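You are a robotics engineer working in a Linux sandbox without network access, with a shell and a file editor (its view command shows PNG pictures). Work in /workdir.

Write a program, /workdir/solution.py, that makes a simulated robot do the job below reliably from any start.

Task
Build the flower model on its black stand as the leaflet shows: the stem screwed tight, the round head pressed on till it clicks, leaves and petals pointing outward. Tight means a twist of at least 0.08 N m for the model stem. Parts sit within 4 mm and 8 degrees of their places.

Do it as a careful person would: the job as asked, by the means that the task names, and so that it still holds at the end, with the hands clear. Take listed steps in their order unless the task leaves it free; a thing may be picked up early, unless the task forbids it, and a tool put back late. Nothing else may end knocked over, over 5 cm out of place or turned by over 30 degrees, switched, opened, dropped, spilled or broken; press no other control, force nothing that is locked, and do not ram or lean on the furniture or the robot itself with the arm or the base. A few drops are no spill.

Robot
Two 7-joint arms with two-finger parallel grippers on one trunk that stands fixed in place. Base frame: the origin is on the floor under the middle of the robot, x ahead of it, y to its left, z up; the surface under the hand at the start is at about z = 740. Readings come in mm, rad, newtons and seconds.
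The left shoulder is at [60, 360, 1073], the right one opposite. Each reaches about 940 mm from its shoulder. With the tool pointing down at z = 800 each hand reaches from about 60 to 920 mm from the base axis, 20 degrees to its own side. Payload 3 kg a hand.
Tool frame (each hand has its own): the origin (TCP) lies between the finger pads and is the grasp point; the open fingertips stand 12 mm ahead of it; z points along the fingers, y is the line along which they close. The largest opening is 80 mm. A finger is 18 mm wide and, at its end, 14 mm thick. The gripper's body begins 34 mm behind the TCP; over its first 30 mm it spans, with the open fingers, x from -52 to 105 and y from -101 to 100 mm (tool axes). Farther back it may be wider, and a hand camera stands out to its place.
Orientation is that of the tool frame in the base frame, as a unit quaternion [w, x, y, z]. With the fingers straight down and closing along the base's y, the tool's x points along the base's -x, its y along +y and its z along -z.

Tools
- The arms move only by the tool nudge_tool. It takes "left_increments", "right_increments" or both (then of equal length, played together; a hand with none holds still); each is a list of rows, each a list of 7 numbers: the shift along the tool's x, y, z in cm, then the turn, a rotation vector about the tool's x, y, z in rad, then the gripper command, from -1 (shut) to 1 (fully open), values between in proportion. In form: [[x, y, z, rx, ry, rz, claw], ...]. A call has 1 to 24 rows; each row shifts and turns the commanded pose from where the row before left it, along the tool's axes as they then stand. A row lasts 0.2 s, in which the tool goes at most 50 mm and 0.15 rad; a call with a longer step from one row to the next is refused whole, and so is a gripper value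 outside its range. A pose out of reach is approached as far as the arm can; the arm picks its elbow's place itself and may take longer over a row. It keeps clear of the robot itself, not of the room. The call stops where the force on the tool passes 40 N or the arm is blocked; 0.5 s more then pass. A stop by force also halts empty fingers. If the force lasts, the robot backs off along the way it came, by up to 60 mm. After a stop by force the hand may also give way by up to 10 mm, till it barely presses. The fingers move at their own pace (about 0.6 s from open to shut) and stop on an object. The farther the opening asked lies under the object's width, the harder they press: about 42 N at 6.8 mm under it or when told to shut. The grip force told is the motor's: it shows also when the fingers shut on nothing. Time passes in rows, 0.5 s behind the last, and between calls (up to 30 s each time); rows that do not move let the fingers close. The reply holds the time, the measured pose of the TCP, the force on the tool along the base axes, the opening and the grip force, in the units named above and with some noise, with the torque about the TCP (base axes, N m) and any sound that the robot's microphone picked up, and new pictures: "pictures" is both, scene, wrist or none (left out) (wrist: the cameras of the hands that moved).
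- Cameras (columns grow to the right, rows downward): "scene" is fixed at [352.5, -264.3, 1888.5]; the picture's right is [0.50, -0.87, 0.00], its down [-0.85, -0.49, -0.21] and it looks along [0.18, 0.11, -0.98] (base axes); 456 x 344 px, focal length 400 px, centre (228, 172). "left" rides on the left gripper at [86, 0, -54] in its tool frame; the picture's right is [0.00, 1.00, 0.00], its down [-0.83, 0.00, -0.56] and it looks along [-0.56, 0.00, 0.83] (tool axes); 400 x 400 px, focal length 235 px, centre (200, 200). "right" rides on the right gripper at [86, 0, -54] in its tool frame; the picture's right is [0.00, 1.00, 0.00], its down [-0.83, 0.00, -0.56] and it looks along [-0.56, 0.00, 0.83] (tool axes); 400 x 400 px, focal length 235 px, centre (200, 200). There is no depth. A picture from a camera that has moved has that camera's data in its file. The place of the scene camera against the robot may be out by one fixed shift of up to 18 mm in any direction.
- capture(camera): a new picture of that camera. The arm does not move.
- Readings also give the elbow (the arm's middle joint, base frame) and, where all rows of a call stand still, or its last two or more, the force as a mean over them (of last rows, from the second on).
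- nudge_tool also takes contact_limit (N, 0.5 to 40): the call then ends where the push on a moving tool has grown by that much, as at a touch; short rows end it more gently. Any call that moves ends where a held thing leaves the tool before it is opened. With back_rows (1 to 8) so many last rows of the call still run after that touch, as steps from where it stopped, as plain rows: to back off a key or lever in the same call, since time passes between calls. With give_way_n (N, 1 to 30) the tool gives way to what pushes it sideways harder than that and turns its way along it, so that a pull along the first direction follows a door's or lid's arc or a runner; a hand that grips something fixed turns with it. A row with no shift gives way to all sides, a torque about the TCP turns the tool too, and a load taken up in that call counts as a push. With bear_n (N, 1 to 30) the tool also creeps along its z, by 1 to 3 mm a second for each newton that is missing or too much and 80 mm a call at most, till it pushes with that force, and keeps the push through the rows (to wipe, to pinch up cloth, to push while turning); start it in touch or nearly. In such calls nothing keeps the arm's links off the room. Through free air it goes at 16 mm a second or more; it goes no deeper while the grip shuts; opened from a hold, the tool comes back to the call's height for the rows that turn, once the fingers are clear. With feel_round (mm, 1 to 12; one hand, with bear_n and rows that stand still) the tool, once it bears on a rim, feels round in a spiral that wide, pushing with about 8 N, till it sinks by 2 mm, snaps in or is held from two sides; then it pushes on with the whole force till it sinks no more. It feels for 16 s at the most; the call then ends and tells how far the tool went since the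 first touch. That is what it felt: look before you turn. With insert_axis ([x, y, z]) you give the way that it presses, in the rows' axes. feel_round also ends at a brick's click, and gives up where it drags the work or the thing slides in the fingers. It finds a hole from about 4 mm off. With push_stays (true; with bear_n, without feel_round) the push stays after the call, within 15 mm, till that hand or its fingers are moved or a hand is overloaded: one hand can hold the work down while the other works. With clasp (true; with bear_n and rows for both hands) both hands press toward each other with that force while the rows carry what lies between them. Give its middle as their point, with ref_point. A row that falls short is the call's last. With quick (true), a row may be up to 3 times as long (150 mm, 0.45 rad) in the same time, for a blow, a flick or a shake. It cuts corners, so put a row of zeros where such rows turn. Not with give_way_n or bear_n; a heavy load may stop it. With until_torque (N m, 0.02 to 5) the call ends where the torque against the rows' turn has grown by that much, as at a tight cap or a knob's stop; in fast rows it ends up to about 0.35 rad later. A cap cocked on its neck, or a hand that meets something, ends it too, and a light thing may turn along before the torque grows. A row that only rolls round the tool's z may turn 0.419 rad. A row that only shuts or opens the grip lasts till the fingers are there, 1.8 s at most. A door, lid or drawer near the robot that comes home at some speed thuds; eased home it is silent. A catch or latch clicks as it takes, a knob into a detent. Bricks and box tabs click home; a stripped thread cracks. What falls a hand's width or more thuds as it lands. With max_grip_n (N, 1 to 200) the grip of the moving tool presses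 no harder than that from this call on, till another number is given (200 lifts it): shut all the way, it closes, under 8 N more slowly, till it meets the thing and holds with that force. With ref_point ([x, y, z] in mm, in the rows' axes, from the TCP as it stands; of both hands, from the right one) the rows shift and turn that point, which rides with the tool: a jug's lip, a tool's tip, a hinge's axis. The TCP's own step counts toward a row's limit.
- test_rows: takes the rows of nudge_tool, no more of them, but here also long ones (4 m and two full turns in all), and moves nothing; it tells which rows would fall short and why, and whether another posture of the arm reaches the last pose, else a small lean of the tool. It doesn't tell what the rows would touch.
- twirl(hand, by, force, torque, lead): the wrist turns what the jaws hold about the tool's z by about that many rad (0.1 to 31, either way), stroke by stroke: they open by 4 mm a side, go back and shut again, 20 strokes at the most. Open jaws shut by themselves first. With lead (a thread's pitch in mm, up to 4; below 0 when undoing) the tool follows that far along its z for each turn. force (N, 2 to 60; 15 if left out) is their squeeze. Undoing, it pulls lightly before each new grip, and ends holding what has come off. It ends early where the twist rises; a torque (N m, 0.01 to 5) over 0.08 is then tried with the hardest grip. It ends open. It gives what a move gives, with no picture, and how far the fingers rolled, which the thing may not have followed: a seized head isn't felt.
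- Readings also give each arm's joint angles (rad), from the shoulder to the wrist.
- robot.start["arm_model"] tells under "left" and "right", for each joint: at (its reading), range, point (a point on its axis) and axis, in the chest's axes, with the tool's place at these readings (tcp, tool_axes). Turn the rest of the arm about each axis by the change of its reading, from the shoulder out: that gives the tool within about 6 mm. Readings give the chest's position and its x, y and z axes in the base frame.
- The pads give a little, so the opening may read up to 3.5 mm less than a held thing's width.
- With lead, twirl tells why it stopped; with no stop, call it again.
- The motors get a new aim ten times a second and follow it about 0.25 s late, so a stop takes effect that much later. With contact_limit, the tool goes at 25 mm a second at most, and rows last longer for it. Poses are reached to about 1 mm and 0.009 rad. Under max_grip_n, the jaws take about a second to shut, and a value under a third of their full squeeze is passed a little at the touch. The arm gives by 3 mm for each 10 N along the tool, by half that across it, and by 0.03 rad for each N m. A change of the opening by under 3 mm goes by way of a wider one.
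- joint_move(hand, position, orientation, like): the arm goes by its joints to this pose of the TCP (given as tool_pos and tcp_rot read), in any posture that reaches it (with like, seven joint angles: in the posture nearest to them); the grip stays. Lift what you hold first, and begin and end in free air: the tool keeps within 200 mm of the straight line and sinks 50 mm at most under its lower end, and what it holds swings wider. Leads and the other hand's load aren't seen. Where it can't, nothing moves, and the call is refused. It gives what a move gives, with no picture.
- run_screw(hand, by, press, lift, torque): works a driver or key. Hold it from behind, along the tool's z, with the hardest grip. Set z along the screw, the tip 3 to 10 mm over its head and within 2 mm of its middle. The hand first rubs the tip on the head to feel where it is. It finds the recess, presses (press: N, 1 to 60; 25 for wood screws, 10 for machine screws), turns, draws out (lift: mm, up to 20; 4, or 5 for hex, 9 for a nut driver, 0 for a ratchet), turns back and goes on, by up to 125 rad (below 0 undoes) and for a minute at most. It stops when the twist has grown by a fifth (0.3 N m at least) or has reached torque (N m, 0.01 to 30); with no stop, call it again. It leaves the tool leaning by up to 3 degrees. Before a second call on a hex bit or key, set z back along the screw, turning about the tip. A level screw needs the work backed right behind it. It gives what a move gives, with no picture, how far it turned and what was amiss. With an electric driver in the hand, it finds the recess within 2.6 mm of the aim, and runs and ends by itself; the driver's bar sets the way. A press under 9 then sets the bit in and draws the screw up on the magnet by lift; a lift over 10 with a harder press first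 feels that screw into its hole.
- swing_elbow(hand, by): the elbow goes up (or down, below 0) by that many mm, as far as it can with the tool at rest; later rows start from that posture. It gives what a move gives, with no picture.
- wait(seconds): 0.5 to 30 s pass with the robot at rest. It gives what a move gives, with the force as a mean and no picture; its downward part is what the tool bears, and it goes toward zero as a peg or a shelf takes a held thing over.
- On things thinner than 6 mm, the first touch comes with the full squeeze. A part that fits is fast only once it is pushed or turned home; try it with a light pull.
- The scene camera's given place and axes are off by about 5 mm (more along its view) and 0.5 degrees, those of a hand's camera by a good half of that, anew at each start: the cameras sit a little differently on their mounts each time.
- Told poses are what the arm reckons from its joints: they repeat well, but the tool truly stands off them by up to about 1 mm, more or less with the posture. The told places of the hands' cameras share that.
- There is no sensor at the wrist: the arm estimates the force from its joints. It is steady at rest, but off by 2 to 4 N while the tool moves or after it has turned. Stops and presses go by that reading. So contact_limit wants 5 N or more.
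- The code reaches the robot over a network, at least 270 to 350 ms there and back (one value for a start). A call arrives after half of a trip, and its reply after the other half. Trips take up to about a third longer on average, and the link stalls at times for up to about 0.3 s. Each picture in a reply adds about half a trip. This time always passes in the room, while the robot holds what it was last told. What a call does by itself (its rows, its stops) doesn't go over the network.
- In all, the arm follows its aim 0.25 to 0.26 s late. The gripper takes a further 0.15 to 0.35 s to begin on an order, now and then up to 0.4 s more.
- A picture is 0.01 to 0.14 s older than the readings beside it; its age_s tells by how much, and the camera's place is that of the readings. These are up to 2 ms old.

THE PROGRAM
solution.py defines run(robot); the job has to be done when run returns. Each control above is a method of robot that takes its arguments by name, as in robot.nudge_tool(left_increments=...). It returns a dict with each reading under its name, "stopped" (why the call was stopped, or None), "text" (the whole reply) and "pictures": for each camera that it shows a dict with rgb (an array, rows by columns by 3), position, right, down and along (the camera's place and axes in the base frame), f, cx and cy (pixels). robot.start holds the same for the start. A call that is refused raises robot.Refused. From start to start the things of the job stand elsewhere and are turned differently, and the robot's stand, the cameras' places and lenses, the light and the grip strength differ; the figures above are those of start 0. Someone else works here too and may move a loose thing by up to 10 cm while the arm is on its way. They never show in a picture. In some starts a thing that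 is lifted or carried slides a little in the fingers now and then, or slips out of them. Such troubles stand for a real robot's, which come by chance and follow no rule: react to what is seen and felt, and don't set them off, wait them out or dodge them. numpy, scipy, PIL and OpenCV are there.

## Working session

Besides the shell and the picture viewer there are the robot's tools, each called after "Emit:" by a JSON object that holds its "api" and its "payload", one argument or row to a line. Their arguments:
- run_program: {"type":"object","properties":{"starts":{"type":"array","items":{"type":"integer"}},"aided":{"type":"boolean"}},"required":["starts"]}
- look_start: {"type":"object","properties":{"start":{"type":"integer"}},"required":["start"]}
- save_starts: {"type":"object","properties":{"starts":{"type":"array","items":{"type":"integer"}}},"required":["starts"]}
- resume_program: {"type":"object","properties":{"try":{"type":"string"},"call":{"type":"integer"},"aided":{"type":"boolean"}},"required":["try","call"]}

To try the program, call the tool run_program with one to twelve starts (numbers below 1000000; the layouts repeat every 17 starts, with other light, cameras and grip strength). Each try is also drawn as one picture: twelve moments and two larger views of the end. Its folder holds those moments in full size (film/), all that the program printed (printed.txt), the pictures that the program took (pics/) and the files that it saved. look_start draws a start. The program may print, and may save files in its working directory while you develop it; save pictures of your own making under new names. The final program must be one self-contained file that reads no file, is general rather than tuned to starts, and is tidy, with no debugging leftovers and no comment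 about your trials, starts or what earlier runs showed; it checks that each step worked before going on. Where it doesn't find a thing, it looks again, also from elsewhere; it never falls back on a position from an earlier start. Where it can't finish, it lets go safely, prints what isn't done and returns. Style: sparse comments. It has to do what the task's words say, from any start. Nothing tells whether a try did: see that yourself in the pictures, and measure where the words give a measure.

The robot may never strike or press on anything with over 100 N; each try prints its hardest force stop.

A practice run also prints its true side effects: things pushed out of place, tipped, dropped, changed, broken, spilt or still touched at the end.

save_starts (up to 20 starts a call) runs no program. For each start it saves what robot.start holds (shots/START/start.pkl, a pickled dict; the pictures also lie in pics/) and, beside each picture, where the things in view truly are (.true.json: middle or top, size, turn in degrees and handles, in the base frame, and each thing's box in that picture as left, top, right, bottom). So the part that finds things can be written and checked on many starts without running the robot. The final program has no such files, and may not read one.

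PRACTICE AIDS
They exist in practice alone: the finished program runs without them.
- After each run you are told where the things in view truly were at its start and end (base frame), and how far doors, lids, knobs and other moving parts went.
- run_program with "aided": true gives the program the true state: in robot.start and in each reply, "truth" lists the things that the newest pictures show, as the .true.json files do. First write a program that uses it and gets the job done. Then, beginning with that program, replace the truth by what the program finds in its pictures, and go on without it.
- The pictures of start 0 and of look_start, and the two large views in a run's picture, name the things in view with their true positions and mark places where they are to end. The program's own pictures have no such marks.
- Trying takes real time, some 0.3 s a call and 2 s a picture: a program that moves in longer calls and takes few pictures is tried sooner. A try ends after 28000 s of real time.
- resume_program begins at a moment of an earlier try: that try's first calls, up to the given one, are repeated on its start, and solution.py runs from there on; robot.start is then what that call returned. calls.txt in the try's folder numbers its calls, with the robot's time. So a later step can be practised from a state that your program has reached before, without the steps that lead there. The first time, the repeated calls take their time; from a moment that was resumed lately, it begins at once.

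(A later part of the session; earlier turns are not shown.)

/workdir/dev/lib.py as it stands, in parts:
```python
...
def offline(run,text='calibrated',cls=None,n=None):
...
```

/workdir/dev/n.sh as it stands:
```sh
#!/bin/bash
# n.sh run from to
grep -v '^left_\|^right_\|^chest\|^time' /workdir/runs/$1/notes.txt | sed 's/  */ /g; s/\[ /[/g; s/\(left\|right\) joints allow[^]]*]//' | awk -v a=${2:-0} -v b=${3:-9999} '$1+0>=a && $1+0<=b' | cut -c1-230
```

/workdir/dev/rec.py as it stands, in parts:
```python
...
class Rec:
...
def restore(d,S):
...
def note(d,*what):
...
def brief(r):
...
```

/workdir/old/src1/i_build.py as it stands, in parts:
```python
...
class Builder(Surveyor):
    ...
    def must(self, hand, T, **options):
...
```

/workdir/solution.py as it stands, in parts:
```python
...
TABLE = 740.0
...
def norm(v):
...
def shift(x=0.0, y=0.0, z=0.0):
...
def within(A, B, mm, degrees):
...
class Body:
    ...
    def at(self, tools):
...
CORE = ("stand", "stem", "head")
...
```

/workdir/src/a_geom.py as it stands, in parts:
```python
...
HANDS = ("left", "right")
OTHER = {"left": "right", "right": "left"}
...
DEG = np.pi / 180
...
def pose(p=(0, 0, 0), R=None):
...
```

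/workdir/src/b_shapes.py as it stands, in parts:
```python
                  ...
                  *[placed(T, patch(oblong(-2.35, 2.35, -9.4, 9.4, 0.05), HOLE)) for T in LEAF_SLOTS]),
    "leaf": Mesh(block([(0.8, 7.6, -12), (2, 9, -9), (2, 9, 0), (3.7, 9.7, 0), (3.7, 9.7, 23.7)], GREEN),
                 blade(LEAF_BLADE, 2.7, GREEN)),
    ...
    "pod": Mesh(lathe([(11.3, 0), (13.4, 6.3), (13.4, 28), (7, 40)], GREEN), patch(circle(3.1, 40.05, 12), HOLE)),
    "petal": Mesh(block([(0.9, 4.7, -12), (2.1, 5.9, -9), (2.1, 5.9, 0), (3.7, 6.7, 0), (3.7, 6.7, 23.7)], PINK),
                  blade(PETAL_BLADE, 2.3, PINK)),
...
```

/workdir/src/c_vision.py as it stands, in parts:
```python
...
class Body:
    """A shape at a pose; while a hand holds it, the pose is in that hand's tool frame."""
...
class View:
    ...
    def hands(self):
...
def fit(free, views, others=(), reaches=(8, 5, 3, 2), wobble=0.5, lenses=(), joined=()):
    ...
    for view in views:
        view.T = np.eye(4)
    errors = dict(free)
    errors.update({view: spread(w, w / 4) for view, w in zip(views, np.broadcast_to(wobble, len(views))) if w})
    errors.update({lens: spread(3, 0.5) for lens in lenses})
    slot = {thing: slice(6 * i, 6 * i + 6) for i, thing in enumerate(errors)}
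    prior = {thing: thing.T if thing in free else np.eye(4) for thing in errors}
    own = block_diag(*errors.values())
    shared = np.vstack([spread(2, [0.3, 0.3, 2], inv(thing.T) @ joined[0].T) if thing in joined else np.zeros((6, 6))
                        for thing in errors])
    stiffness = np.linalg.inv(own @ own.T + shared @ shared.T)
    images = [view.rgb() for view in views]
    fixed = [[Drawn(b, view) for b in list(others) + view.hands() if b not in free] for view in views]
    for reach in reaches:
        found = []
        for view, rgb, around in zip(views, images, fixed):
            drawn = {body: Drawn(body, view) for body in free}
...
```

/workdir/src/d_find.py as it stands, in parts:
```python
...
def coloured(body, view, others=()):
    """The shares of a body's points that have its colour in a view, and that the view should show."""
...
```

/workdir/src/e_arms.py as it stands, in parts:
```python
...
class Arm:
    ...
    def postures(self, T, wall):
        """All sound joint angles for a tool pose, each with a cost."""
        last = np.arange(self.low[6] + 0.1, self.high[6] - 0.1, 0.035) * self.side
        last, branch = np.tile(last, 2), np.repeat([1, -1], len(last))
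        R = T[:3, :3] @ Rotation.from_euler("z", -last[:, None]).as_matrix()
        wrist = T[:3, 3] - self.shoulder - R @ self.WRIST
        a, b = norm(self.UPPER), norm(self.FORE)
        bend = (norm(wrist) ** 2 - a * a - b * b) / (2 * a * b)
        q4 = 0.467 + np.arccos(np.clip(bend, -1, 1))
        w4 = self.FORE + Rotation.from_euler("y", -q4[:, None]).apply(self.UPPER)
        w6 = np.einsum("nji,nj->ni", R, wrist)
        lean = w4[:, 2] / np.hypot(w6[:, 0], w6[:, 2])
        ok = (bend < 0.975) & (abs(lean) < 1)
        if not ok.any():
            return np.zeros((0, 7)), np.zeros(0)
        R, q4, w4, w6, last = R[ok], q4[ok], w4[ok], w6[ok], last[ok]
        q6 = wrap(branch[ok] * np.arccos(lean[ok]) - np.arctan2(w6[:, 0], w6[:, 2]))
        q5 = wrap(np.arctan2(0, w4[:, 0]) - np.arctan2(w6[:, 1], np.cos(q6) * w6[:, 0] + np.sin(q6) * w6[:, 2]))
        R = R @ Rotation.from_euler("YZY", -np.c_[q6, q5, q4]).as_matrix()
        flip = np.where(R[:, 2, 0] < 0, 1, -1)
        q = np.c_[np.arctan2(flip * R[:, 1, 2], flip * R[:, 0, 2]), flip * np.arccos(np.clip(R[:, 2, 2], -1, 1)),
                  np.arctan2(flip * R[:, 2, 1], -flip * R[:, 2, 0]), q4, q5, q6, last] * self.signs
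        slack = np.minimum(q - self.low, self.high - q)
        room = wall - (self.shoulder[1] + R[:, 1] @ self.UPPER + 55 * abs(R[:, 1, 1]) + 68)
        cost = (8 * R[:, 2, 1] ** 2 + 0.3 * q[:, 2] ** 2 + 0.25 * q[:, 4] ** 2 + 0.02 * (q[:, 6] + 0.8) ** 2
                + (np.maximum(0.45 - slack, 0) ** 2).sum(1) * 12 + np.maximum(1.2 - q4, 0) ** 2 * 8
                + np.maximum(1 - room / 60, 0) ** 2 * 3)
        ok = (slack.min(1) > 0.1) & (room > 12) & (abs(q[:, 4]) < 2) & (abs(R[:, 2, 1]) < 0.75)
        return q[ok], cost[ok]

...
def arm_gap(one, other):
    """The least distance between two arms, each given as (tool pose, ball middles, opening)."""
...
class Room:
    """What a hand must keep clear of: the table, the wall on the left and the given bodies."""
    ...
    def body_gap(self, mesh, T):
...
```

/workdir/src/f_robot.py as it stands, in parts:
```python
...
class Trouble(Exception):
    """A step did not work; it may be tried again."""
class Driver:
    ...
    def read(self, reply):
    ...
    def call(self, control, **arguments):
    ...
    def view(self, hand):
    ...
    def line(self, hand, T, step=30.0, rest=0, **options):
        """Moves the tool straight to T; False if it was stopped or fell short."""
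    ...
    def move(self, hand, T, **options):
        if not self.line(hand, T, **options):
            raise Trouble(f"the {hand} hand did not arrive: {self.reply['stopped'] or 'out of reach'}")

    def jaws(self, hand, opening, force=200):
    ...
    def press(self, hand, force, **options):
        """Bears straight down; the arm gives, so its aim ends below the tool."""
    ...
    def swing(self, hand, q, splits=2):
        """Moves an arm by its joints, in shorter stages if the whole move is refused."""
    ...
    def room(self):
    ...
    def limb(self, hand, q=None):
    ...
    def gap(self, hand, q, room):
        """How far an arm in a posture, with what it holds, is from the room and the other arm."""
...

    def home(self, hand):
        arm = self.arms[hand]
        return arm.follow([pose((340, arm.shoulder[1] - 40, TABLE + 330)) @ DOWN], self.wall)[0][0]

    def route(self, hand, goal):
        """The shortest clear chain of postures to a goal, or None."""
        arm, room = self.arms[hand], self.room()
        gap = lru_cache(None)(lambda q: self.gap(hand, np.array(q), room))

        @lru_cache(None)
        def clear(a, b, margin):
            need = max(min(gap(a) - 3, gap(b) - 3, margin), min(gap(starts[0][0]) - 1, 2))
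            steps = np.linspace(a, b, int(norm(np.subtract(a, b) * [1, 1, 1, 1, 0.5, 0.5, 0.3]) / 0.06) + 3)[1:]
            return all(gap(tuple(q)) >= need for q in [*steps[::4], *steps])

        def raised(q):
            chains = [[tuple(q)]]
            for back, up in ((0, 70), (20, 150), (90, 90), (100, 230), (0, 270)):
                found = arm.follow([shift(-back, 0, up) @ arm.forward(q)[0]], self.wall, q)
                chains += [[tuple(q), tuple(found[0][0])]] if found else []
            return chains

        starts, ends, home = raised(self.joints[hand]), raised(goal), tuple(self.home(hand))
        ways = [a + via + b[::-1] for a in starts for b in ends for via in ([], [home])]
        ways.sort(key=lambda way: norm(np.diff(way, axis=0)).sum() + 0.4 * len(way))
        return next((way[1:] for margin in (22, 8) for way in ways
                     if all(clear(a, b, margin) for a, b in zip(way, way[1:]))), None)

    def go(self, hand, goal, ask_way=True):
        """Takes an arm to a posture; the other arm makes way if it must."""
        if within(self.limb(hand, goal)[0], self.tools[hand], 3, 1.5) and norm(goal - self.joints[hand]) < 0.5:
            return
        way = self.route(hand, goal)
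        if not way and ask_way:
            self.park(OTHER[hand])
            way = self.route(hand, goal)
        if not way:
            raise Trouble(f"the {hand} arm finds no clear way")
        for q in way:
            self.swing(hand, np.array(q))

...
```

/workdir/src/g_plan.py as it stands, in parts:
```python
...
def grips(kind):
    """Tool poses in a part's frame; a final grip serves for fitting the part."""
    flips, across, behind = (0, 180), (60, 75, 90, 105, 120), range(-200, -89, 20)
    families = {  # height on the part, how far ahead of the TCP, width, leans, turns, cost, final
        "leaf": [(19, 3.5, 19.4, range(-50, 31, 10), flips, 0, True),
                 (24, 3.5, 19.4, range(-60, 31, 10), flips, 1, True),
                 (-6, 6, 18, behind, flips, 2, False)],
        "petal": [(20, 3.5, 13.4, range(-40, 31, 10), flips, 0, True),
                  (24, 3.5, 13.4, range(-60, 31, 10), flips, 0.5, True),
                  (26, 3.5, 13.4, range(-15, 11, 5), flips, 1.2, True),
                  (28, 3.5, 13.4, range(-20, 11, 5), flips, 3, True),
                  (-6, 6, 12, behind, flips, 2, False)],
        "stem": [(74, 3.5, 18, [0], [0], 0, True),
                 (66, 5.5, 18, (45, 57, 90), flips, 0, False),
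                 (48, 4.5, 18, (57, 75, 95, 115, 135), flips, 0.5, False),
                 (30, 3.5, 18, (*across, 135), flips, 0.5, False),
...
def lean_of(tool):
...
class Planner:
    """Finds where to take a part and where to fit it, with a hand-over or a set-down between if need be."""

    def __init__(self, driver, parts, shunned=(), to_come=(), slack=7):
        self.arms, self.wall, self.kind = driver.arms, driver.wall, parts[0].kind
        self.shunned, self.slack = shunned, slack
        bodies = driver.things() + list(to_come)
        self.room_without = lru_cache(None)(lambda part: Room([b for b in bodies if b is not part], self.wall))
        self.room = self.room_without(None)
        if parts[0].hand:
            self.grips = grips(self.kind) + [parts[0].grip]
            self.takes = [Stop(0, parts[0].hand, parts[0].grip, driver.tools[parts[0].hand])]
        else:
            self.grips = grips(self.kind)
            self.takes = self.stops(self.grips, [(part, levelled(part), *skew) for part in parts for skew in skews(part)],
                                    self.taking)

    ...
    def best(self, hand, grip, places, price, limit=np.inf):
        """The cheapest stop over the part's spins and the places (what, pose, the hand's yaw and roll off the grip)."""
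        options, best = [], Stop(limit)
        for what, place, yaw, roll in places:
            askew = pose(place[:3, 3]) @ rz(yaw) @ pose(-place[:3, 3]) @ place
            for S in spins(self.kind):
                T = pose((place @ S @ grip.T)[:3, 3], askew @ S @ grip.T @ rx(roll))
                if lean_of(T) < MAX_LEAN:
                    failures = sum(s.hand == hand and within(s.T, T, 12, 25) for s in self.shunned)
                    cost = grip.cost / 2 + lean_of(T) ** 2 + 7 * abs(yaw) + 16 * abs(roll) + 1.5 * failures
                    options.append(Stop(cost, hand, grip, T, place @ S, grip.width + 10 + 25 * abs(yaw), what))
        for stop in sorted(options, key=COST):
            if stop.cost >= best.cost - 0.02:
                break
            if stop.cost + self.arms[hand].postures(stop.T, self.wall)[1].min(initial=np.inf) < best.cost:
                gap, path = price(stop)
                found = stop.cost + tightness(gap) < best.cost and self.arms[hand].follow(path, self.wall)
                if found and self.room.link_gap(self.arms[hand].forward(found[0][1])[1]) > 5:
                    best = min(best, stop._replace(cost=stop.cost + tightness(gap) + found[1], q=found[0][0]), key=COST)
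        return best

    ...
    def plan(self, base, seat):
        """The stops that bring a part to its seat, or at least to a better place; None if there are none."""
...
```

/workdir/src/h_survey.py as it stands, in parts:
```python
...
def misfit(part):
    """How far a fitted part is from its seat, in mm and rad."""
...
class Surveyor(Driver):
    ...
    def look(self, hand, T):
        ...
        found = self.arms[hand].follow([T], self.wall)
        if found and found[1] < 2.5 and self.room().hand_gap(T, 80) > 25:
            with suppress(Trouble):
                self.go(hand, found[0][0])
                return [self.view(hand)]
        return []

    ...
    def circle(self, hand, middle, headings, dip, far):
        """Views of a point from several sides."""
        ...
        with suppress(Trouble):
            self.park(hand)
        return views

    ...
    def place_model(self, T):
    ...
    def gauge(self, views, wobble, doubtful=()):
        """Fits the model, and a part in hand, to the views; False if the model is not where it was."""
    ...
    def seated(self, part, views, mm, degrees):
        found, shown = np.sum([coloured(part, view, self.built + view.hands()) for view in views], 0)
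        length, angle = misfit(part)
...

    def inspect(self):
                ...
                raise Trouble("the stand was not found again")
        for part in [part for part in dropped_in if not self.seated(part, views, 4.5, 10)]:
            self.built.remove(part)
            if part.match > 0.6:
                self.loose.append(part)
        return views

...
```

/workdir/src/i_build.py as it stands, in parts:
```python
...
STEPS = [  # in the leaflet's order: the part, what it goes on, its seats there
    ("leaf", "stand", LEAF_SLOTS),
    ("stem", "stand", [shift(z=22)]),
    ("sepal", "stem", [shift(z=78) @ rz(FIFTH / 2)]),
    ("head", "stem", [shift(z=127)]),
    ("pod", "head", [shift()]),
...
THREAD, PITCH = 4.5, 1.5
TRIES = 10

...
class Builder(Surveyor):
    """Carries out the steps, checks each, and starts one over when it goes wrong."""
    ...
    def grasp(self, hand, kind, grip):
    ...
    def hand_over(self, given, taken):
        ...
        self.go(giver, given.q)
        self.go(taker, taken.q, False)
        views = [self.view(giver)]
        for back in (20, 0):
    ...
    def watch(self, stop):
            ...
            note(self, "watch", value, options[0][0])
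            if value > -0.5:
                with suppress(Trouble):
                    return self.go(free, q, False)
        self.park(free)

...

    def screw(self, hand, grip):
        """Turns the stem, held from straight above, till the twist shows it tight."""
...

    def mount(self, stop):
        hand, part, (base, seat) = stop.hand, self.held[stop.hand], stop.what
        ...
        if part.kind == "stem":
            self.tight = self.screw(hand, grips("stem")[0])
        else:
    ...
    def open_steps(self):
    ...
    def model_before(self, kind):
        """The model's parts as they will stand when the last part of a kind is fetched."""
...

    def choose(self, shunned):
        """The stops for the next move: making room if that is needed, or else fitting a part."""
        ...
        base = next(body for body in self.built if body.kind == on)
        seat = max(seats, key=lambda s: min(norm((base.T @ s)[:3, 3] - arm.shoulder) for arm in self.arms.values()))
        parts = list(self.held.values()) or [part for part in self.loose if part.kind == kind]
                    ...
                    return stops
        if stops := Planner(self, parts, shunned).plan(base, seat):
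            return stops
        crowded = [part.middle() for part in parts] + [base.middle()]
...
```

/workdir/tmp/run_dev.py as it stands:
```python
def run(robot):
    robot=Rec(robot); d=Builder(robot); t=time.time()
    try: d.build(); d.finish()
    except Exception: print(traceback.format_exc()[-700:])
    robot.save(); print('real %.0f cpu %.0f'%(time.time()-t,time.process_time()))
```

View /workdir/tmp/a.png

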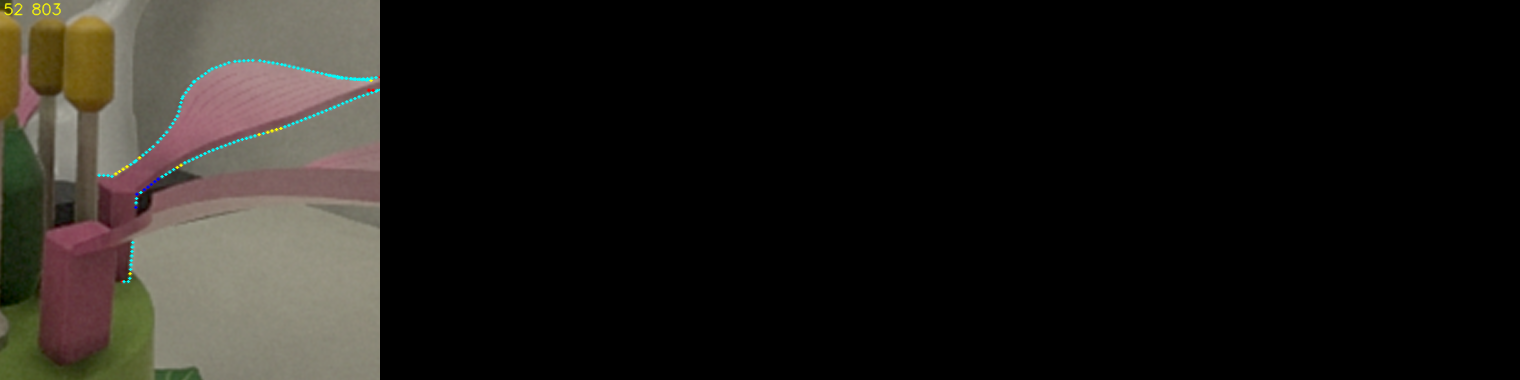

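```bash
cd /workdir && export OMP_NUM_THREADS=1 OPENBLAS_NUM_THREADS=1 && python - <<'E'
p='/workdir/src/b_shapes.py'; s=open(p).read()
s=s.replace("(3.7, 9.7, 0), (3.7, 9.7, 23.7)","(4, 10, 0), (4, 10, 24)").replace("(2.1, 5.9, -9), (2.1, 5.9, 0), (3.7, 6.7, 0), (3.7, 6.7, 23.7)","(2, 6, -9), (2, 6, 0), (4, 7, 0), (4, 7, 24)")
open(p,'w').write(s)
E
python dev/replay.py 010 | grep "petal\|leaf"; dev/n.sh 010_start53 248 264 | grep -v STOP | cut -c1-150;  dev/n.sh 010_start56 263 286 | grep -v STOP | cut -c1-150
```

```text
leaf    n 13 off [0.35 0.09 0.11] [0.48 0.37 0.57] hand [ 0.37  0.12 -0.25] [0.35 0.24 0.68] match 0.84 0.66
petal   n 21 off [0.88 0.09 0.17] [1.47 0.36 2.17] hand [ 0.6   0.05 -0.49] [1.05 0.26 0.61] match 0.88 0.76
('petal', '010_start52', 430, array([-4.23,  1.14,  9.57, -1.49,  0.38,  0.86,  0.89]), '')
('petal', '010_start53', 258, array([ 3.43, -0.12, -0.69, -0.55, -0.19, -0.42,  0.89]), '')
('petal', '010_start56', 280, array([ 2.88,  0.09, -1.09, -0.36, -0.19,  0.27,  0.97]), '')
('petal', '010_start56', 446, array([ 2.46, -0.16, -1.23, -0.68, -0.18,  0.54,  0.94]), '')
252 507s watch 0.00 0.00
254 507s in hand 0.83 161 [0.63 -0.27 -1.92 -0.02 0.4 0.17]
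254 507s measure [[134, 161], [35, 35, 36, 41], [], [362, 416]] grip [0.66 -0.25 -1.95 0.06 0.44 0.26]
254 507s off [-1.39 -0.7 59.03 -0.08 -0.14 -0.39] gap 6.76
258 512s in hand 0.88 105 [3.46 -0.17 -2.84 0.48 -0.14 0.51]
258 512s measure [[98, 106], [117, 117, 35, 41], [], [504, 554]] grip [3.9 -0.09 -2.9 0.82 -0.34 0.73]
258 512s off [-2.58 0.24 15.49 -0.67 -1.2 -0.6 ] gap 7.39
260 516s lined [0.01 0.14 13.91 -0.07 -0.04 -0.14]
261 517s down [0.55 0.43 11.92 -0.07 -0.04 -0.14]
262 520s pressed 11.71
263 525s felt 0.20  / the right tool went since the first touch: [-3.3, -0.7, -11.3] / stopped in row 8 (right hand): it sank and bears again, or is h
265 545s look 1.00 1.00 197 218 [-1.18 0.03 1.69 -0.32 -0.6 -0.28]
267 548s look 0.77 0.77 183 210 [-0.48 -0.15 -0.57 -0.12 0.59 0.21]
274 563s watch 0.00 0.00
276 563s in hand 0.89 132 [0.49 -0.19 -0.25 -0.07 -0.75 0.12]
276 563s measure [[131, 144], [132, 141, 45, 47], [], [329, 331]] grip [0.5 -0.2 -0.18 -0.09 -0.84 0.07]
276 563s off [-0.45 -1.5 57.77 -0.39 -1.04 -0.22] gap 3.87
280 568s in hand 0.95 111 [2.41 -0.26 -1.32 -0.12 0.22 -0.1 ]
280 568s measure [[118, 124], [151, 155, 46, 47], [], [370, 389]] grip [3. -0.26 -1.62 -0.05 0.29 -0.02]
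280 568s off [-3.02 0.18 17.87 -0.45 0.73 -0.12] gap 2.34
282 572s lined [-0.05 0.05 13.68 -0.01 0.05 0.03]
283 574s down [-0.8 -0.14 0.96 0.09 0.1 0.03]
284 577s pressed 0.96
286 577s in hand 0.99 85 [2.28 -0.17 -0.91 0.2 -0.39 0.25]
286 577s measure [[81, 83], [158, 159, 46, 47], [], [399, 437]] grip [2.06 -0.06 -0.62 0.75 -0.73 0.78]
```

```bash
cd /workdir && export OMP_NUM_THREADS=1 OPENBLAS_NUM_THREADS=1 && sed -i 's/spread(2, \[0.3, 0.3, 2\], inv(thing.T)/spread([2, 2, 1], [0.3, 0.3, 2], inv(thing.T)/' src/c_vision.py && cat > tmp/x.py <<'E'
exec(open('/workdir/dev/lib.py').read())
W={}
for run in ('010_start51','010_start52','010_start53','010_start56','010_start59'):
    L=pickle.load(open(f'/workdir/runs/{run}/log.pkl','rb')); S=pickle.load(open(f'/workdir/runs/{run}/states.pkl','rb'))
    for n,t,st in S:
        if t.startswith('lined'):
            k,_,h,_,_,g=st['held'][0]; W.setdefault(k,[]).append((L[n][2][h+'_gripper_width']-g[1],L[n][2][h+'_grip_force']))
for k,v in W.items(): print(k,np.min(v,0),np.max(v,0))
E
python tmp/x.py; python dev/replay.py 010;  dev/n.sh 010_start59 | grep -B16 -m1 "come out" | cut -c1-100;  dev/n.sh 010_start51 | grep -B6 -m1 "did not arrive" | cut -c1-150; dev/n.sh 010_start51 | grep -B3 -m1 "no clear" | cut -c1-150
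```

```text
leaf [-0.1 24.3] [ 0.  43.7]
stem [-1.3 24.6] [-0.8 43.8]
sepal [-2.5 22.8] [-1.2 41.9]
head [-0.5 25.2] [ 0.  43.5]
pod [-1.7 24.3] [-0.3 41.9]
petal [-0.5 24.3] [ 0.  45.1]
stamen [-1.  23.7] [-0.5 45.2]
stigma [-1.5 26.7] [-1.  44.2]
leaf    n 13 off [0.36 0.09 0.13] [0.48 0.36 0.56] hand [ 0.37  0.12 -0.25] [0.35 0.24 0.67] match 0.84 0.66
stem    n  3 off [0.09 0.03 4.93] [0.2  0.43 0.02] hand [ 0.28 -0.05  0.13] [0.09 0.36 0.32] match 0.94 0.90
sepal   n  5 off [ 0.04 -0.2   0.99] [0.17 0.38 0.26] hand [-0.61 -0.28  0.53] [0.52 0.08 0.42] match 0.90 0.84
head    n  5 off [ 0.25 -0.27 -1.14] [0.26 0.15 0.44] hand [-0.16 -0.12  0.27] [0.2  0.25 0.17] match 0.94 0.89
pod     n  5 off [-0.09  0.07  0.46] [0.19 0.25 0.08] hand [ 0.26 -0.22 -0.08] [0.57 0.2  0.41] match 0.86 0.81
petal   n 21 off [0.88 0.09 0.18] [1.46 0.36 2.17] hand [ 0.59  0.05 -0.49] [1.05 0.26 0.61] match 0.88 0.76
stamen  n 14 off [ 0.53 -0.24  1.39] [1.64 0.84 2.76] hand [ 0.26 -0.08 -0.05] [0.69 0.2  0.52] match 0.87 0.74
stigma  n  3 off [-0.25 -0.18 -0.02] [0.35 0.28 0.29] hand [-0.28 -0.08 -0.86] [0.4  0.08 0.43] match 0.94 0.91
('stamen', '010_start51', 850, array([ 0.06, -2.77,  0.97, -1.65, -0.08,  0.53,  0.84]), '')
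('petal', '010_start52', 430, array([-4.23,  1.14,  9.58, -1.5 ,  0.37,  0.86,  0.89]), '')
('stamen', '010_start52', 579, array([ 6.38,  0.51, 11.25,  0.41, -0.21, -1.24,  0.74]), '')
('petal', '010_start53', 258, array([ 3.43, -0.12, -0.69, -0.55, -0.19, -0.42,  0.89]), '')
('head', '010_start56', 189, array([ 0.03, -0.11, -2.  , -0.19, -0.2 ,  0.19,  0.89]), '')
('petal', '010_start56', 280, array([ 2.87,  0.09, -1.07, -0.36, -0.19,  0.27,  0.97]), '')
('petal', '010_start56', 446, array([ 2.46, -0.15, -1.23, -0.68, -0.18,  0.54,  0.94]), '')
805 1406s seated stigma 0.87 1.42 0.85 0.55 0.55
821 1435s seated leaf 3.45 4.40 0.90 1.15 4.29
821 1435s seated leaf 3.49 4.09 0.94 1.56 4.46
821 1435s seated sepal 1.02 1.60 0.76 1.51 0.26
821 1435s seated pod 1.03 4.73 0.49 0.99 0.91
821 1435s seated petal 6.66 6.87 0.88 1.38 4.12
821 1435s seated petal 6.15 6.32 0.84 1.42 4.05
821 1435s seated petal 6.17 6.44 0.84 0.96 4.50
821 1435s seated petal 7.42 7.56 0.92 1.22 4.44
821 1435s seated petal 6.63 6.92 0.88 0.94 4.75
821 1435s seated stamen 4.21 6.70 0.75 1.12 0.63
821 1435s seated stamen 4.37 6.57 0.69 1.30 0.58
821 1435s seated stamen 5.50 7.22 0.75 0.92 0.50
821 1435s seated stamen 4.93 7.00 0.82 0.77 0.17
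821 1435s seated stamen 5.93 7.91 0.70 0.78 0.16
821 1435s seated stigma 3.88 6.36 0.82 0.84 1.35
821 1435s TROUBLE a part has come out of its seat
147 280s measure [[124, 147, 24, 44], [607, 607, 325, 329]] grip [-2.26 0.01 0.88 -0.05 1.33 -0.23]
147 280s off [2.16 -0.65 55.68 0.21 1.68 0.24] gap 5.90
151 284s in hand 0.79 197 [0.32 -0.04 -0.41 0.22 1.73 0.2 ]
151 284s measure [[138, 178, 13, 31], [711, 713, 302, 305]] grip [0.45 -0.03 -0.28 0.26 1.18 0.3 ]
151 284s off [-2.18 -0.04 18.76 -0.15 -0.11 -0.23] gap 4.13
153 STOP stopped in row 1 (left hand): the force on the tool changed by as much as was asked; the commanded pose now lies on the row's line, as far al
153 288s TROUBLE the left hand did not arrive: stopped in row 1 (left hand): the force on the tool changed by as much as was asked; the commanded pose
191 347s PLAN leaf [('left', 0.0, 18), ('left', 3.5, 38)] LAY
193 354s in hand 0.78 158 [-1.21 0.02 2.08 -0.27 -1.94 -1.86]
200 365s PLAN leaf [('right', 0.2, 18), ('right', 0.1, 10)] 
201 372s TROUBLE the right arm finds no clear way
```

```bash
cd /workdir && export OMP_NUM_THREADS=1 OPENBLAS_NUM_THREADS=1 && python dev/c.py 010_start51 148:155 | cut -c1-260; cat > tmp/x.py <<'E'
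exec(open('/workdir/dev/lib.py').read())
for run,n,hand in (('010_start51',201,'right'),('010_start53',429,'left')):
    d=offline(run,cls=Builder,n=n)
    for h in HANDS: print(h,d.joints[h],d.tools[h][:3,3],d.tools[h][:3,2],d.gap(h,d.joints[h],d.room()),arm_gap(d.limb(h),d.limb(OTHER[h])))
    s=d.choose([])[0]
    print(s.hand,s.T[:3,3],s.q,d.gap(s.hand,s.q,d.room()),arm_gap(d.limb(s.hand,s.q),d.limb(OTHER[s.hand])))
E
python tmp/x.py
```

```text
148 nudge l [2.34 0.67 0.56] c0 {} [608.8, -46.2, 838.1] F [0.6, 1.8, -0.8] M -0.05 w 19.4  
149 nudge l [-6.14 -0.14 38.19] c0 {'contact_limit': 12} [609.2, -47.1, 799.8] F [-0.5, -1.1, 1.8] M 0.16 w 19.4  
152 nudge l [-2.2  -0.14 -0.9 ] c0 {} [609.5, -44.6, 799.8] F [-0.7, -1.0, 1.2] M 0.14 w 19.4  
153 nudge l [-0.77 -0.05  4.7 ] c0 {'contact_limit': 12} [609.5, -45.1, 797.0] F [0.1, -0.1, 0.5] M -0.06 w 19.4  stopped in row 1 (left hand): the force on the tool changed by as much as was asked; the c
154 wait r [0 0 0] c40 {'seconds': 1} [744.2, -125.5, 894.5] F [-0.3, -3.2, -4.0] M -0.31 w 80.2  
155 nudge l [0. 0. 0.] c0 {} [609.5, -45.1, 797.0] F [0.1, 0.0, 0.2] M -0.05 w 19.4  
left [ 0.02 -0.89  0.11  2.82  0.09  1.21  0.06] [ 340.1  320.2 1069.6] [-0. -0. -1.] 35 480.64588118767017
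right [-0.22  0.09 -0.1   2.   -0.09  1.36 -0.29] [ 534.9 -539.6 1041.8] [-0.31 -0.   -0.95] 35 480.64588118767017
right [339.4  279.14 770.78] [ 1.09  0.88 -0.02  1.36  0.34  1.09  0.9 ] -52.885641908209145 -37.885641908209145
left [ 0.85  0.54  0.02  1.96 -0.05  0.78 -0.14] [441.8 -86.5 826.5] [-0.07  0.12 -0.99] 35 53.709416110135436
right [ 0.39  0.93  0.07  0.98  0.15  1.07 -0.89] [788.7   3.3 960.2] [ 0.08  0.23 -0.97] 17.862195707087285 53.709416110135436
right [464.86  -5.31 767.11] [ 0.7   0.43 -0.    2.16  0.14  0.66  0.58] -97.50801453224997 -82.50801453224997
```

```bash
cd /workdir && export OMP_NUM_THREADS=1 OPENBLAS_NUM_THREADS=1 && python - <<'E'
p='/workdir/src/f_robot.py'; s=open(p).read()
a=s.index("    def go(self")
s=s[:a]+'''    def travel(self, hand, goal):
        """Takes an arm to a posture; False if there is no clear way."""
        if within(self.limb(hand, goal)[0], self.tools[hand], 3, 1.5) and norm(goal - self.joints[hand]) < 0.5:
            return True
        way = self.route(hand, goal)
        for q in way:
            self.swing(hand, np.array(q))
        return bool(way)

    def park(self, hand, height=330):
        return self.travel(hand, self.home(hand, height))

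    def go(self, hand, goal):
        """Takes an arm to a posture; the other arm makes way if it must."""
        asides = [(hand, 600), (OTHER[hand], 600), (OTHER[hand], 330), (hand, 330), (OTHER[hand], 330)]
        while not self.travel(hand, goal):
            if not asides:
                raise Trouble(f"the {hand} arm finds no clear way")
            self.park(*asides.pop())


'''
s=s.replace("    def home(self, hand):","    def home(self, hand, height=330):").replace("arm.shoulder[1] - 40, TABLE + 330)","arm.shoulder[1] - 40, TABLE + height)")
s=s.replace('"""The shortest clear chain of postures to a goal, or None."""','"""The shortest clear chain of postures to a goal; empty if there is none."""')
s=s.replace('''np.array(q), room))

''','''np.array(q), room))
        least = min(gap(tuple(self.joints[hand])) - 1, max(gap(tuple(goal)) - 0.5, 0), 2)
        if gap(tuple(goal)) < least:
            return []

''')
s=s.replace("margin), min(gap(starts[0][0]) - 1, 2))","margin), least)").replace("zip(way, way[1:]))), None)","zip(way, way[1:]))), [])")
s=s.replace('''        if not self.line(hand, T, **options):
            raise Trouble(f"the {hand} hand did not arrive: {self.reply['stopped'] or 'out of reach'}")
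''','''        """Moves the tool straight to T; a touch counts only if it is felt again."""
        for _ in range(2):
            if self.line(hand, T, **options):
                return
            if "as much as was asked" not in (self.reply["stopped"] or ""):
                break
        raise Trouble(f"the {hand} hand did not arrive: {self.reply['stopped'] or 'out of reach'}")
''')
open(p,'w').write(s)
p='/workdir/src/e_arms.py'; s=open(p).read()
s=s.replace("bend < 0.975","bend < 0.985"); open(p,'w').write(s)

p='/workdir/src/g_plan.py'; s=open(p).read()
s=s.replace("19.4","20").replace("3.5, 13.4,","3.5, 14,")
s=s.replace("to_come=(), slack=7):","to_come=(), slack=7, patience=()):")
s=s.replace("self.shunned, self.slack = shunned, slack","self.shunned, self.slack, self.patience = shunned, slack, dict(zip(map(id, parts), patience))")
s=s.replace('''                    cost = grip.cost / 2 + lean_of(T) ** 2 + 7 * abs(yaw) + 16 * abs(roll) + 1.5 * failures
''','''                    cost = grip.cost / 2 + lean_of(T) ** 2 + 7 * abs(yaw) + 16 * abs(roll) + 1.5 * failures
                    cost += self.patience.get(id(what), 0)
''')
open(p,'w').write(s)

p='/workdir/src/h_survey.py'; s=open(p).read()
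s=s.replace('''        with suppress(Trouble):
            self.park(hand)
''','''        self.park(hand)
''')
open(p,'w').write(s)

p='/workdir/src/i_build.py'; s=open(p).read()
s=s.replace('''        self.go(taker, taken.q, False)
''','''        if not self.travel(taker, taken.q):
            raise Trouble(f"the {taker} arm finds no way to the other hand")
''')
s=s.replace('''            if value > -0.5:
                with suppress(Trouble):
                    return self.go(free, q, False)
''','''            if value > -0.5 and self.travel(free, q):
                return
''')
s=s.replace('''    def choose(self, shunned):''','''    def urgency(self, part):
        """How hard it would be to take a part last, when only an upright grip fits between its neighbours."""
        planner = Planner(self, [part], (), self.model_before(part.kind))
        return min([stop.cost + 12 * lean_of(stop.grip.T) ** 2 for stop in planner.takes] + [7])

    def choose(self, shunned):''')
s=s.replace('''        if stops := Planner(self, parts, shunned).plan(base, seat):
''','''        patience = [7 - self.urgency(part) for part in parts if len(parts) > 1 and on == "head"]
        if stops := Planner(self, parts, shunned, patience=patience).plan(base, seat):
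''')
open(p,'w').write(s)
E
dev/n.sh 010_start53 140 149 | cut -c1-200; cat > tmp/run_t.py <<'E'
def run(robot):
    robot=Rec(robot); d=Builder(robot); h='right'
    d.openings[h]=d.widths[h]
    def p(t): r=d.reply; print(t,d.tools[h][:3,3],r[h+'_ft_force'],r[h+'_moment'],d.widths[h],r['stopped'],r.get('heard'))
    p('start'); d.jaws(h,0); p('shut')
    for i in range(3): d.line(h,shift(z=3)@d.aims[h],step=1.5,rest=3); p('up')
    d.line(h,shift(-35,0,0)@d.aims[h],step=5,rest=3,contact_limit=15); p('over'); d.view(h)
    d.line(h,shift(z=-9)@d.aims[h],step=2,rest=3); p('down')
    d.jaws(h,40); d.line(h,shift(z=50)@d.aims[h]); d.view(h)
E
(cat src/*.py dev/rec.py tmp/run_t.py) > solution.py
```

```text
140 253s pressed 4.22
142 253s in hand 0.99 201 [-1.6 -0.31 1.22 0.03 2.06 1.49]
142 253s measure [[202, 203], [553, 567, 36, 42]] grip [-1.63 -0.31 1.22 0.02 2.09 1.39]
143 317s twirl fingers rolled: 18.326 / strokes: 7
144 STOP the twist at the wrist rose to the torque asked for
144 338s twirl fingers rolled: 0.209 / strokes: 2 / stopped: the twist at the wrist rose to the torque asked for
149 342s seated stem 0.96 0.98 0.97 0.26 0.12
149 342s PLAN sepal [('right', 2.2, 15), ('right', 0.9, 15)] 
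```

Emit:
{"api": "resume_program", "payload": {
  "try": "010_start53",
  "call": 144
}}

```text
start 53: the program ran to its end; ended at 356 s after 10 calls; force stops 0; side effects: none; picture: runs/011_start53/film.png
truly, at the start (base frame, mm): model stand middle [782.0, -17.0, 757.0], turned 0.0 degrees; model leaf middle [846.0, 370.0, 743.0], turned 69.0 degrees; model leaf middle [838.0, 116.0, 743.0], turned 94.0 degrees; sepal ring middle [853.0, -360.0, 766.0], turned 148.0 degrees; seed pod middle [531.0, -193.0, 760.0], turned 154.0 degrees; model petal middle [574.0, 270.0, 753.0], turned -27.0 degrees; model petal middle [505.0, -40.0, 744.0], turned -22.0 degrees; model petal middle [574.0, 406.0, 744.0], turned 73.0 degrees; model petal middle [646.0, 128.0, 753.0], turned -5.0 degrees; model petal middle [738.0, -138.0, 744.0], turned 0.0 degrees; model stamen middle [693.0, -302.0, 787.0], turned -95.0 degrees; model stamen middle [689.0, -346.0, 787.0], turned -95.0 degrees; model stamen middle [685.0, -390.0, 787.0], turned -95.0 degrees; model stamen middle [681.0, -434.0, 787.0], turned -95.0 degrees; model stamen middle [677.0, -477.0, 787.0], turned -95.0 degrees; model stigma middle [445.0, -228.0, 748.0], turned 42.0 degrees
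truly, at the end (base frame, mm): model stand middle [747.0, -18.0, 757.0], turned 0.0 degrees; model leaf middle [839.0, -18.0, 777.0], turned 0.0 degrees; model leaf middle [654.0, -18.0, 777.0], turned 180.0 degrees; sepal ring middle [853.0, -360.0, 766.0], turned 148.0 degrees; seed pod middle [531.0, -193.0, 760.0], turned 154.0 degrees; model petal middle [574.0, 270.0, 753.0], turned -27.0 degrees; model petal middle [505.0, -40.0, 744.0], turned -22.0 degrees; model petal middle [574.0, 406.0, 744.0], turned 73.0 degrees; model petal middle [646.0, 128.0, 753.0], turned -5.0 degrees; model petal middle [456.0, 115.0, 744.0], turned 60.0 degrees; model stamen middle [693.0, -302.0, 787.0], turned -95.0 degrees; model stamen middle [689.0, -346.0, 787.0], turned -95.0 degrees; model stamen middle [685.0, -390.0, 787.0], turned -95.0 degrees; model stamen middle [681.0, -434.0, 787.0], turned -95.0 degrees; model stamen middle [677.0, -477.0, 787.0], turned -95.0 degrees; model stigma middle [445.0, -228.0, 748.0], turned 42.0 degrees
start [781.4 -17.1 841.8] [-0.1, -0.7, 0.1] [-0.12, -0.04, -0.15] 25.2 None None
shut [781.5 -17.1 841.8] [0.4, -0.4, 0.7] [-0.05, -0.03, -0.18] 17.2 None None
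up [781.5 -17.1 841.8] [0.5, 0.5, -7.0] [-0.15, -0.13, -0.15] 17.2 None None
up [781.5 -17.1 841.8] [0.7, 0.7, -15.1] [-0.13, -0.09, -0.39] 17.2 None None
up [781.1 -17.3 841.9] [-0.5, -0.7, -20.5] [-0.03, -0.12, -0.17] 17.2 None None
over [746.5 -17.5 842.4] [-0.1, -0.3, -23.1] [0.29, 0.09, 0.08] 17.2 None None
down [746.8 -17.4 842.2] [-0.9, -2.4, -1.6] [0.07, 0.23, 0.12] 17.2 None None
```

```bash
cd /workdir && export OMP_NUM_THREADS=1 OPENBLAS_NUM_THREADS=1 && cat > dev/phantom.py <<'E'
exec(open('/workdir/dev/lib.py').read())
from multiprocessing import Pool
def one(run):
    d=offline(run,cls=Builder,n=99999); S=pickle.load(open(f'/workdir/runs/{run}/states.pkl','rb')); out=[]
    for j,(n,t,st) in enumerate(S):
        if not (t.startswith('seated') and S[j-1][0]<n-9): continue
        views=[d.V[i] for i in d.V if S[j-1][0]<i<=n]
        if len(views)<5: continue
        for ph in (0,1):
            restore(d,st); steps=d.open_steps(); P=[]
            for v in views: v.held=list(d.held.values())
            if ph:
                if not steps: continue
                k,on,seats=steps[0]; base=next(b for b in d.built if b.kind==on); b=Body(k,base.T@seats[0]); b.base,b.seat=base,seats[0]; d.built.append(b); P=[b]
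            ok=d.gauge(views,1.5,[b for b in d.built if b.kind not in CORE])
            for b in P or d.built[1:]:
                f,s=sum(coloured(b,v,d.built+v.hands()) for v in views)
                out.append((b.kind,ph,f/s,b.match,misfit(b)[0],misfit(b)[1]/DEG,ok))
    return out
R=sum(Pool(2).map(one,sorted(os.path.basename(r) for a in sys.argv[1:] for r in glob.glob(f'/workdir/runs/{a}*'))),[])
for k,_,_ in STEPS:
    for ph in (0,1):
        X=np.array([r[2:] for r in R if r[:2]==(k,ph)])
        if len(X): print('%-7s'%k,'phantom' if ph else 'real   ',len(X),X.min(0),X.max(0))
E
python dev/phantom.py 010
```

```text
multiprocessing.pool.RemoteTraceback: 
"""
Traceback (most recent call last):
  File "/workdir/dev/phantom.py", line 18, in one
    out.append((b.kind,ph,f/s,b.match,misfit(b)[0],misfit(b)[1]/DEG,ok))
                                      ~~~~~~^^^
  File "src/h_survey.py", line 10, in misfit
    T = inv(part.base.T @ part.seat) @ part.T
            ^^^^^^^^^^^
AttributeError: 'NoneType' object has no attribute 'T'
"""

The above exception was the direct cause of the following exception:

Traceback (most recent call last):
  File "/workdir/dev/phantom.py", line 20, in <module>
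    R=sum(Pool(2).map(one,sorted(os.path.basename(r) for a in sys.argv[1:] for r in glob.glob(f'/workdir/runs/{a}*'))),[])
          ~~~~~~~~~~~^^^^^^^^^^^^^^^^^^^^^^^^^^^^^^^^^^^^^^^^^^^^^^^^^^^^^^^^^^^^^^^^^^^^^^^^^^^^^^^^^^^^^^^^^^^^^^^^^
AttributeError: 'NoneType' object has no attribute 'T'
```

```bash
cd /workdir && export OMP_NUM_THREADS=1 OPENBLAS_NUM_THREADS=1 && sed -i 's/            for v in views: v.held=list/            if any(b.base is None for b in d.built[1:]): continue\n            for v in views: v.held=list/' dev/phantom.py && python dev/phantom.py 010 2>&1 | tail -20
```

```text
leaf    real    45 [0.91 0.82 0.66 3.86 1.  ] [0.98 0.96 1.71 4.86 1.  ]
leaf    phantom 1 [0.01 0.   0.41 0.45 1.  ] [0.01 0.   0.41 0.45 1.  ]
stem    real    22 [0.94 0.76 0.03 0.12 1.  ] [0.99 0.93 0.55 0.25 1.  ]
sepal   real    22 [0.86 0.83 1.17 0.19 1.  ] [0.96 0.92 1.65 2.16 1.  ]
head    real    22 [0.92 0.85 0.54 0.23 1.  ] [1.   0.96 1.29 1.3  1.  ]
pod     real    22 [0.71 0.73 0.58 0.21 1.  ] [0.92 0.93 1.18 1.77 1.  ]
petal   real    104 [0.97 0.81 0.52 3.14 1.  ] [1.   0.94 1.5  5.05 1.  ]
petal   phantom 4 [0.01 0.   0.2  0.24 1.  ] [0.04 0.02 2.86 2.75 1.  ]
stamen  real    57 [0.85 0.84 0.48 0.03 1.  ] [0.97 0.94 2.45 2.02 1.  ]
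stamen  phantom 15 [0.01 0.13 1.2  1.37 1.  ] [0.12 0.24 5.23 8.79 1.  ]
stigma  real    3 [0.81 0.82 0.82 0.53 1.  ] [0.88 0.88 1.21 1.68 1.  ]
```

```bash
cd /workdir && export OMP_NUM_THREADS=1 OPENBLAS_NUM_THREADS=1 && python - <<'E'
p='/workdir/src/h_survey.py'; s=open(p).read()
s=s.replace('''        for part in [part for part in dropped_in if not self.seated(part, views, 4.5, 10)]:
            self.built.remove(part)
            if part.match > 0.6:
                self.loose.append(part)
''','''        for part in self.built[1:]:
            if part.base not in self.built or not self.seated(part, views, 4.5, 10):
                self.built.remove(part)
                self.loose += [part] * (part.match > 0.6)
''')
s=s.replace("found, shown = np.sum([coloured(part, view, self.built + view.hands()) for view in views], 0)","found, shown = sum(coloured(part, view, self.built + view.hands()) for view in views)")
s=s.replace("self.loose += [part] * (part.match > 0.6)","self.loose += [part] if part.match > 0.6 else []")
open(p,'w').write(s)
p='/workdir/src/i_build.py'; s=open(p).read()
a=s.index("    def screw("); b=s.index("    def mount(")
s=s[:a]+'''    def tighten(self, hand):
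        """Turns the stem till the twist shows it tight."""
        for by, torque in ((25, 0.16), (12, 0.15), (12, 0.12), (12, 0.1)):
            self.call("twirl", hand=hand, by=by, force=25, torque=torque, lead=PITCH)
            self.aims[hand] = self.tools[hand]
            note(self, "twirl", brief(self.reply))
            if "torque asked" in (self.reply["stopped"] or ""):
                return True
        return False

    def distance(self, T):
        return min(norm((T[:3, 3] - arm.shoulder)[:2]) for arm in self.arms.values())

    def draw_near(self, hand):
        """Slides the stand a little nearer by the stem if the petals' slots would be out of reach."""
        stand, room = self.built[0].T, Room(self.fixtures + self.loose, self.wall)
        steps = [step for step in circle(38, 0) if self.distance(pose(step) @ stand) < self.distance(stand) - 12
                 and all(room.body_gap(b.mesh, pose(t * step) @ b.T) > 6 for b in self.built for t in (0.5, 1))]
        if steps and self.distance(stand) > REACH:
            slide = pose(min(steps, key=lambda step: self.distance(pose(step) @ stand)))
            self.jaws(hand, 0)
            for change, step in ((shift(z=6), 1.5), (slide, 4), (shift(z=-6), 1.5)):
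                self.line(hand, change @ self.aims[hand], step=step, rest=2)
            self.place_model(slide)
            self.tight = self.tighten(hand)

    def screw(self, hand):
        """Screws the stem on, held from straight above."""
        stem, grip = self.held[hand].at(self.tools), grips("stem")[0]
        if not within(stem @ grip.T, self.tools[hand], 2.5, 3):
            self.line(hand, self.tools[hand])
            self.jaws(hand, grip.width + 8)
            self.move(hand, stem @ grip.T, step=3, contact_limit=10)
            self.held[hand] = self.grasp(hand, "stem", grip)
            self.press(hand, 5)
        self.tight = self.tighten(hand)
        if self.tight:
            self.draw_near(hand)

'''+s[b:]
s=s.replace('''            self.tight = self.screw(hand, grips("stem")[0])''','''            self.screw(hand)''')
s=s.replace("key=lambda s: min(norm((base.T @ s)[:3, 3] - arm.shoulder) for arm in self.arms.values()))","key=lambda seat: self.distance(base.T @ seat))")
s=s.replace("TRIES = 10","REACH = 783\nTRIES = 12")
open(p,'w').write(s)
E
cat dev/dry.py; time python dev/dry.py 010_start56 010_start57 2>&1 | cut -c1-1500
```

```text
import sys; sys.path.insert(0,'dev')
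from lib import *
def dry(d,name,full=False):
    out=[]; n=0; t0=time.time()
    while d.open_steps():
        kind,on,seats=d.open_steps()[0]; base=next(b for b in d.built if b.kind==on)
        t=time.time(); st=d.choose([]); n+=1; seat=seats[0]
        if not st or n>6: out.append('%s NO PLAN %s'%(kind,[desc(b)[:-9] for b in d.loose if b.kind==kind]))
        else:
            if full or len(st)>2 or not st[-1].what or max(map(COST,st))>3: out.append('%s %s%s'%(st[0].what.kind[:4],','.join('%s%.1f/%d'%(s.hand[0],s.cost,lean_of(s.T)/DEG) for s in st),'' if st[-1].what else ' LAY'))
            d.loose.remove(st[0].what)
            if not st[-1].what: d.loose.append(Body(st[0].what.kind,st[-1].place)); continue
            seat=st[-1].what[1]
        b=Body(kind,base.T@seat@ry(2.5*DEG*(kind in BLADED))); b.base,b.seat=base,seat; d.built.append(b); n=0
    print(name,'%.0fs'%(time.time()-t0),' | '.join(out),flush=True)
if __name__=='__main__':
    for r in sys.argv[1:]: dry(offline(r,cls=Builder),r)
010_start56 35s stem r0.6/11,r0.4/52,l0.6/52,l0.0/0 | peta r7.2/37,r0.6/0 | peta r7.9/37,r0.5/0 | peta l7.3/38,l0.6/0 | stam r5.1/19,r0.2/19 | stam r7.0/0,r0.0/0 | stam r7.0/0,r0.0/0 | stam r7.0/0,r0.0/0 | stig r3.4/27,r2.7/58
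010_start57 39s leaf l4.6/19,l0.1/17 LAY | stem r1.9/33,r1.5/59 LAY | sepa r3.1/12,r0.9/14 | peta r4.5/38,r0.6/0 | peta r7.4/36,r0.6/0 | peta r7.5/27,r1.3/10 | peta l1.4/3,l0.3/1 LAY | stam r7.0/1,r0.4/0 | stam r7.0/0,r0.2/0 | stam r7.0/0,r0.0/0 | stam r7.0/0,r0.0/0 | stig l4.3/28,l2.7/57
real	1m14.271s
user	1m14.007s
sys	0m0.208s
```

```bash
cd /workdir && (cat src/*.py dev/rec.py tmp/run_dev.py) > solution.py && python -c "import solution"
```

```text
(no output)
```

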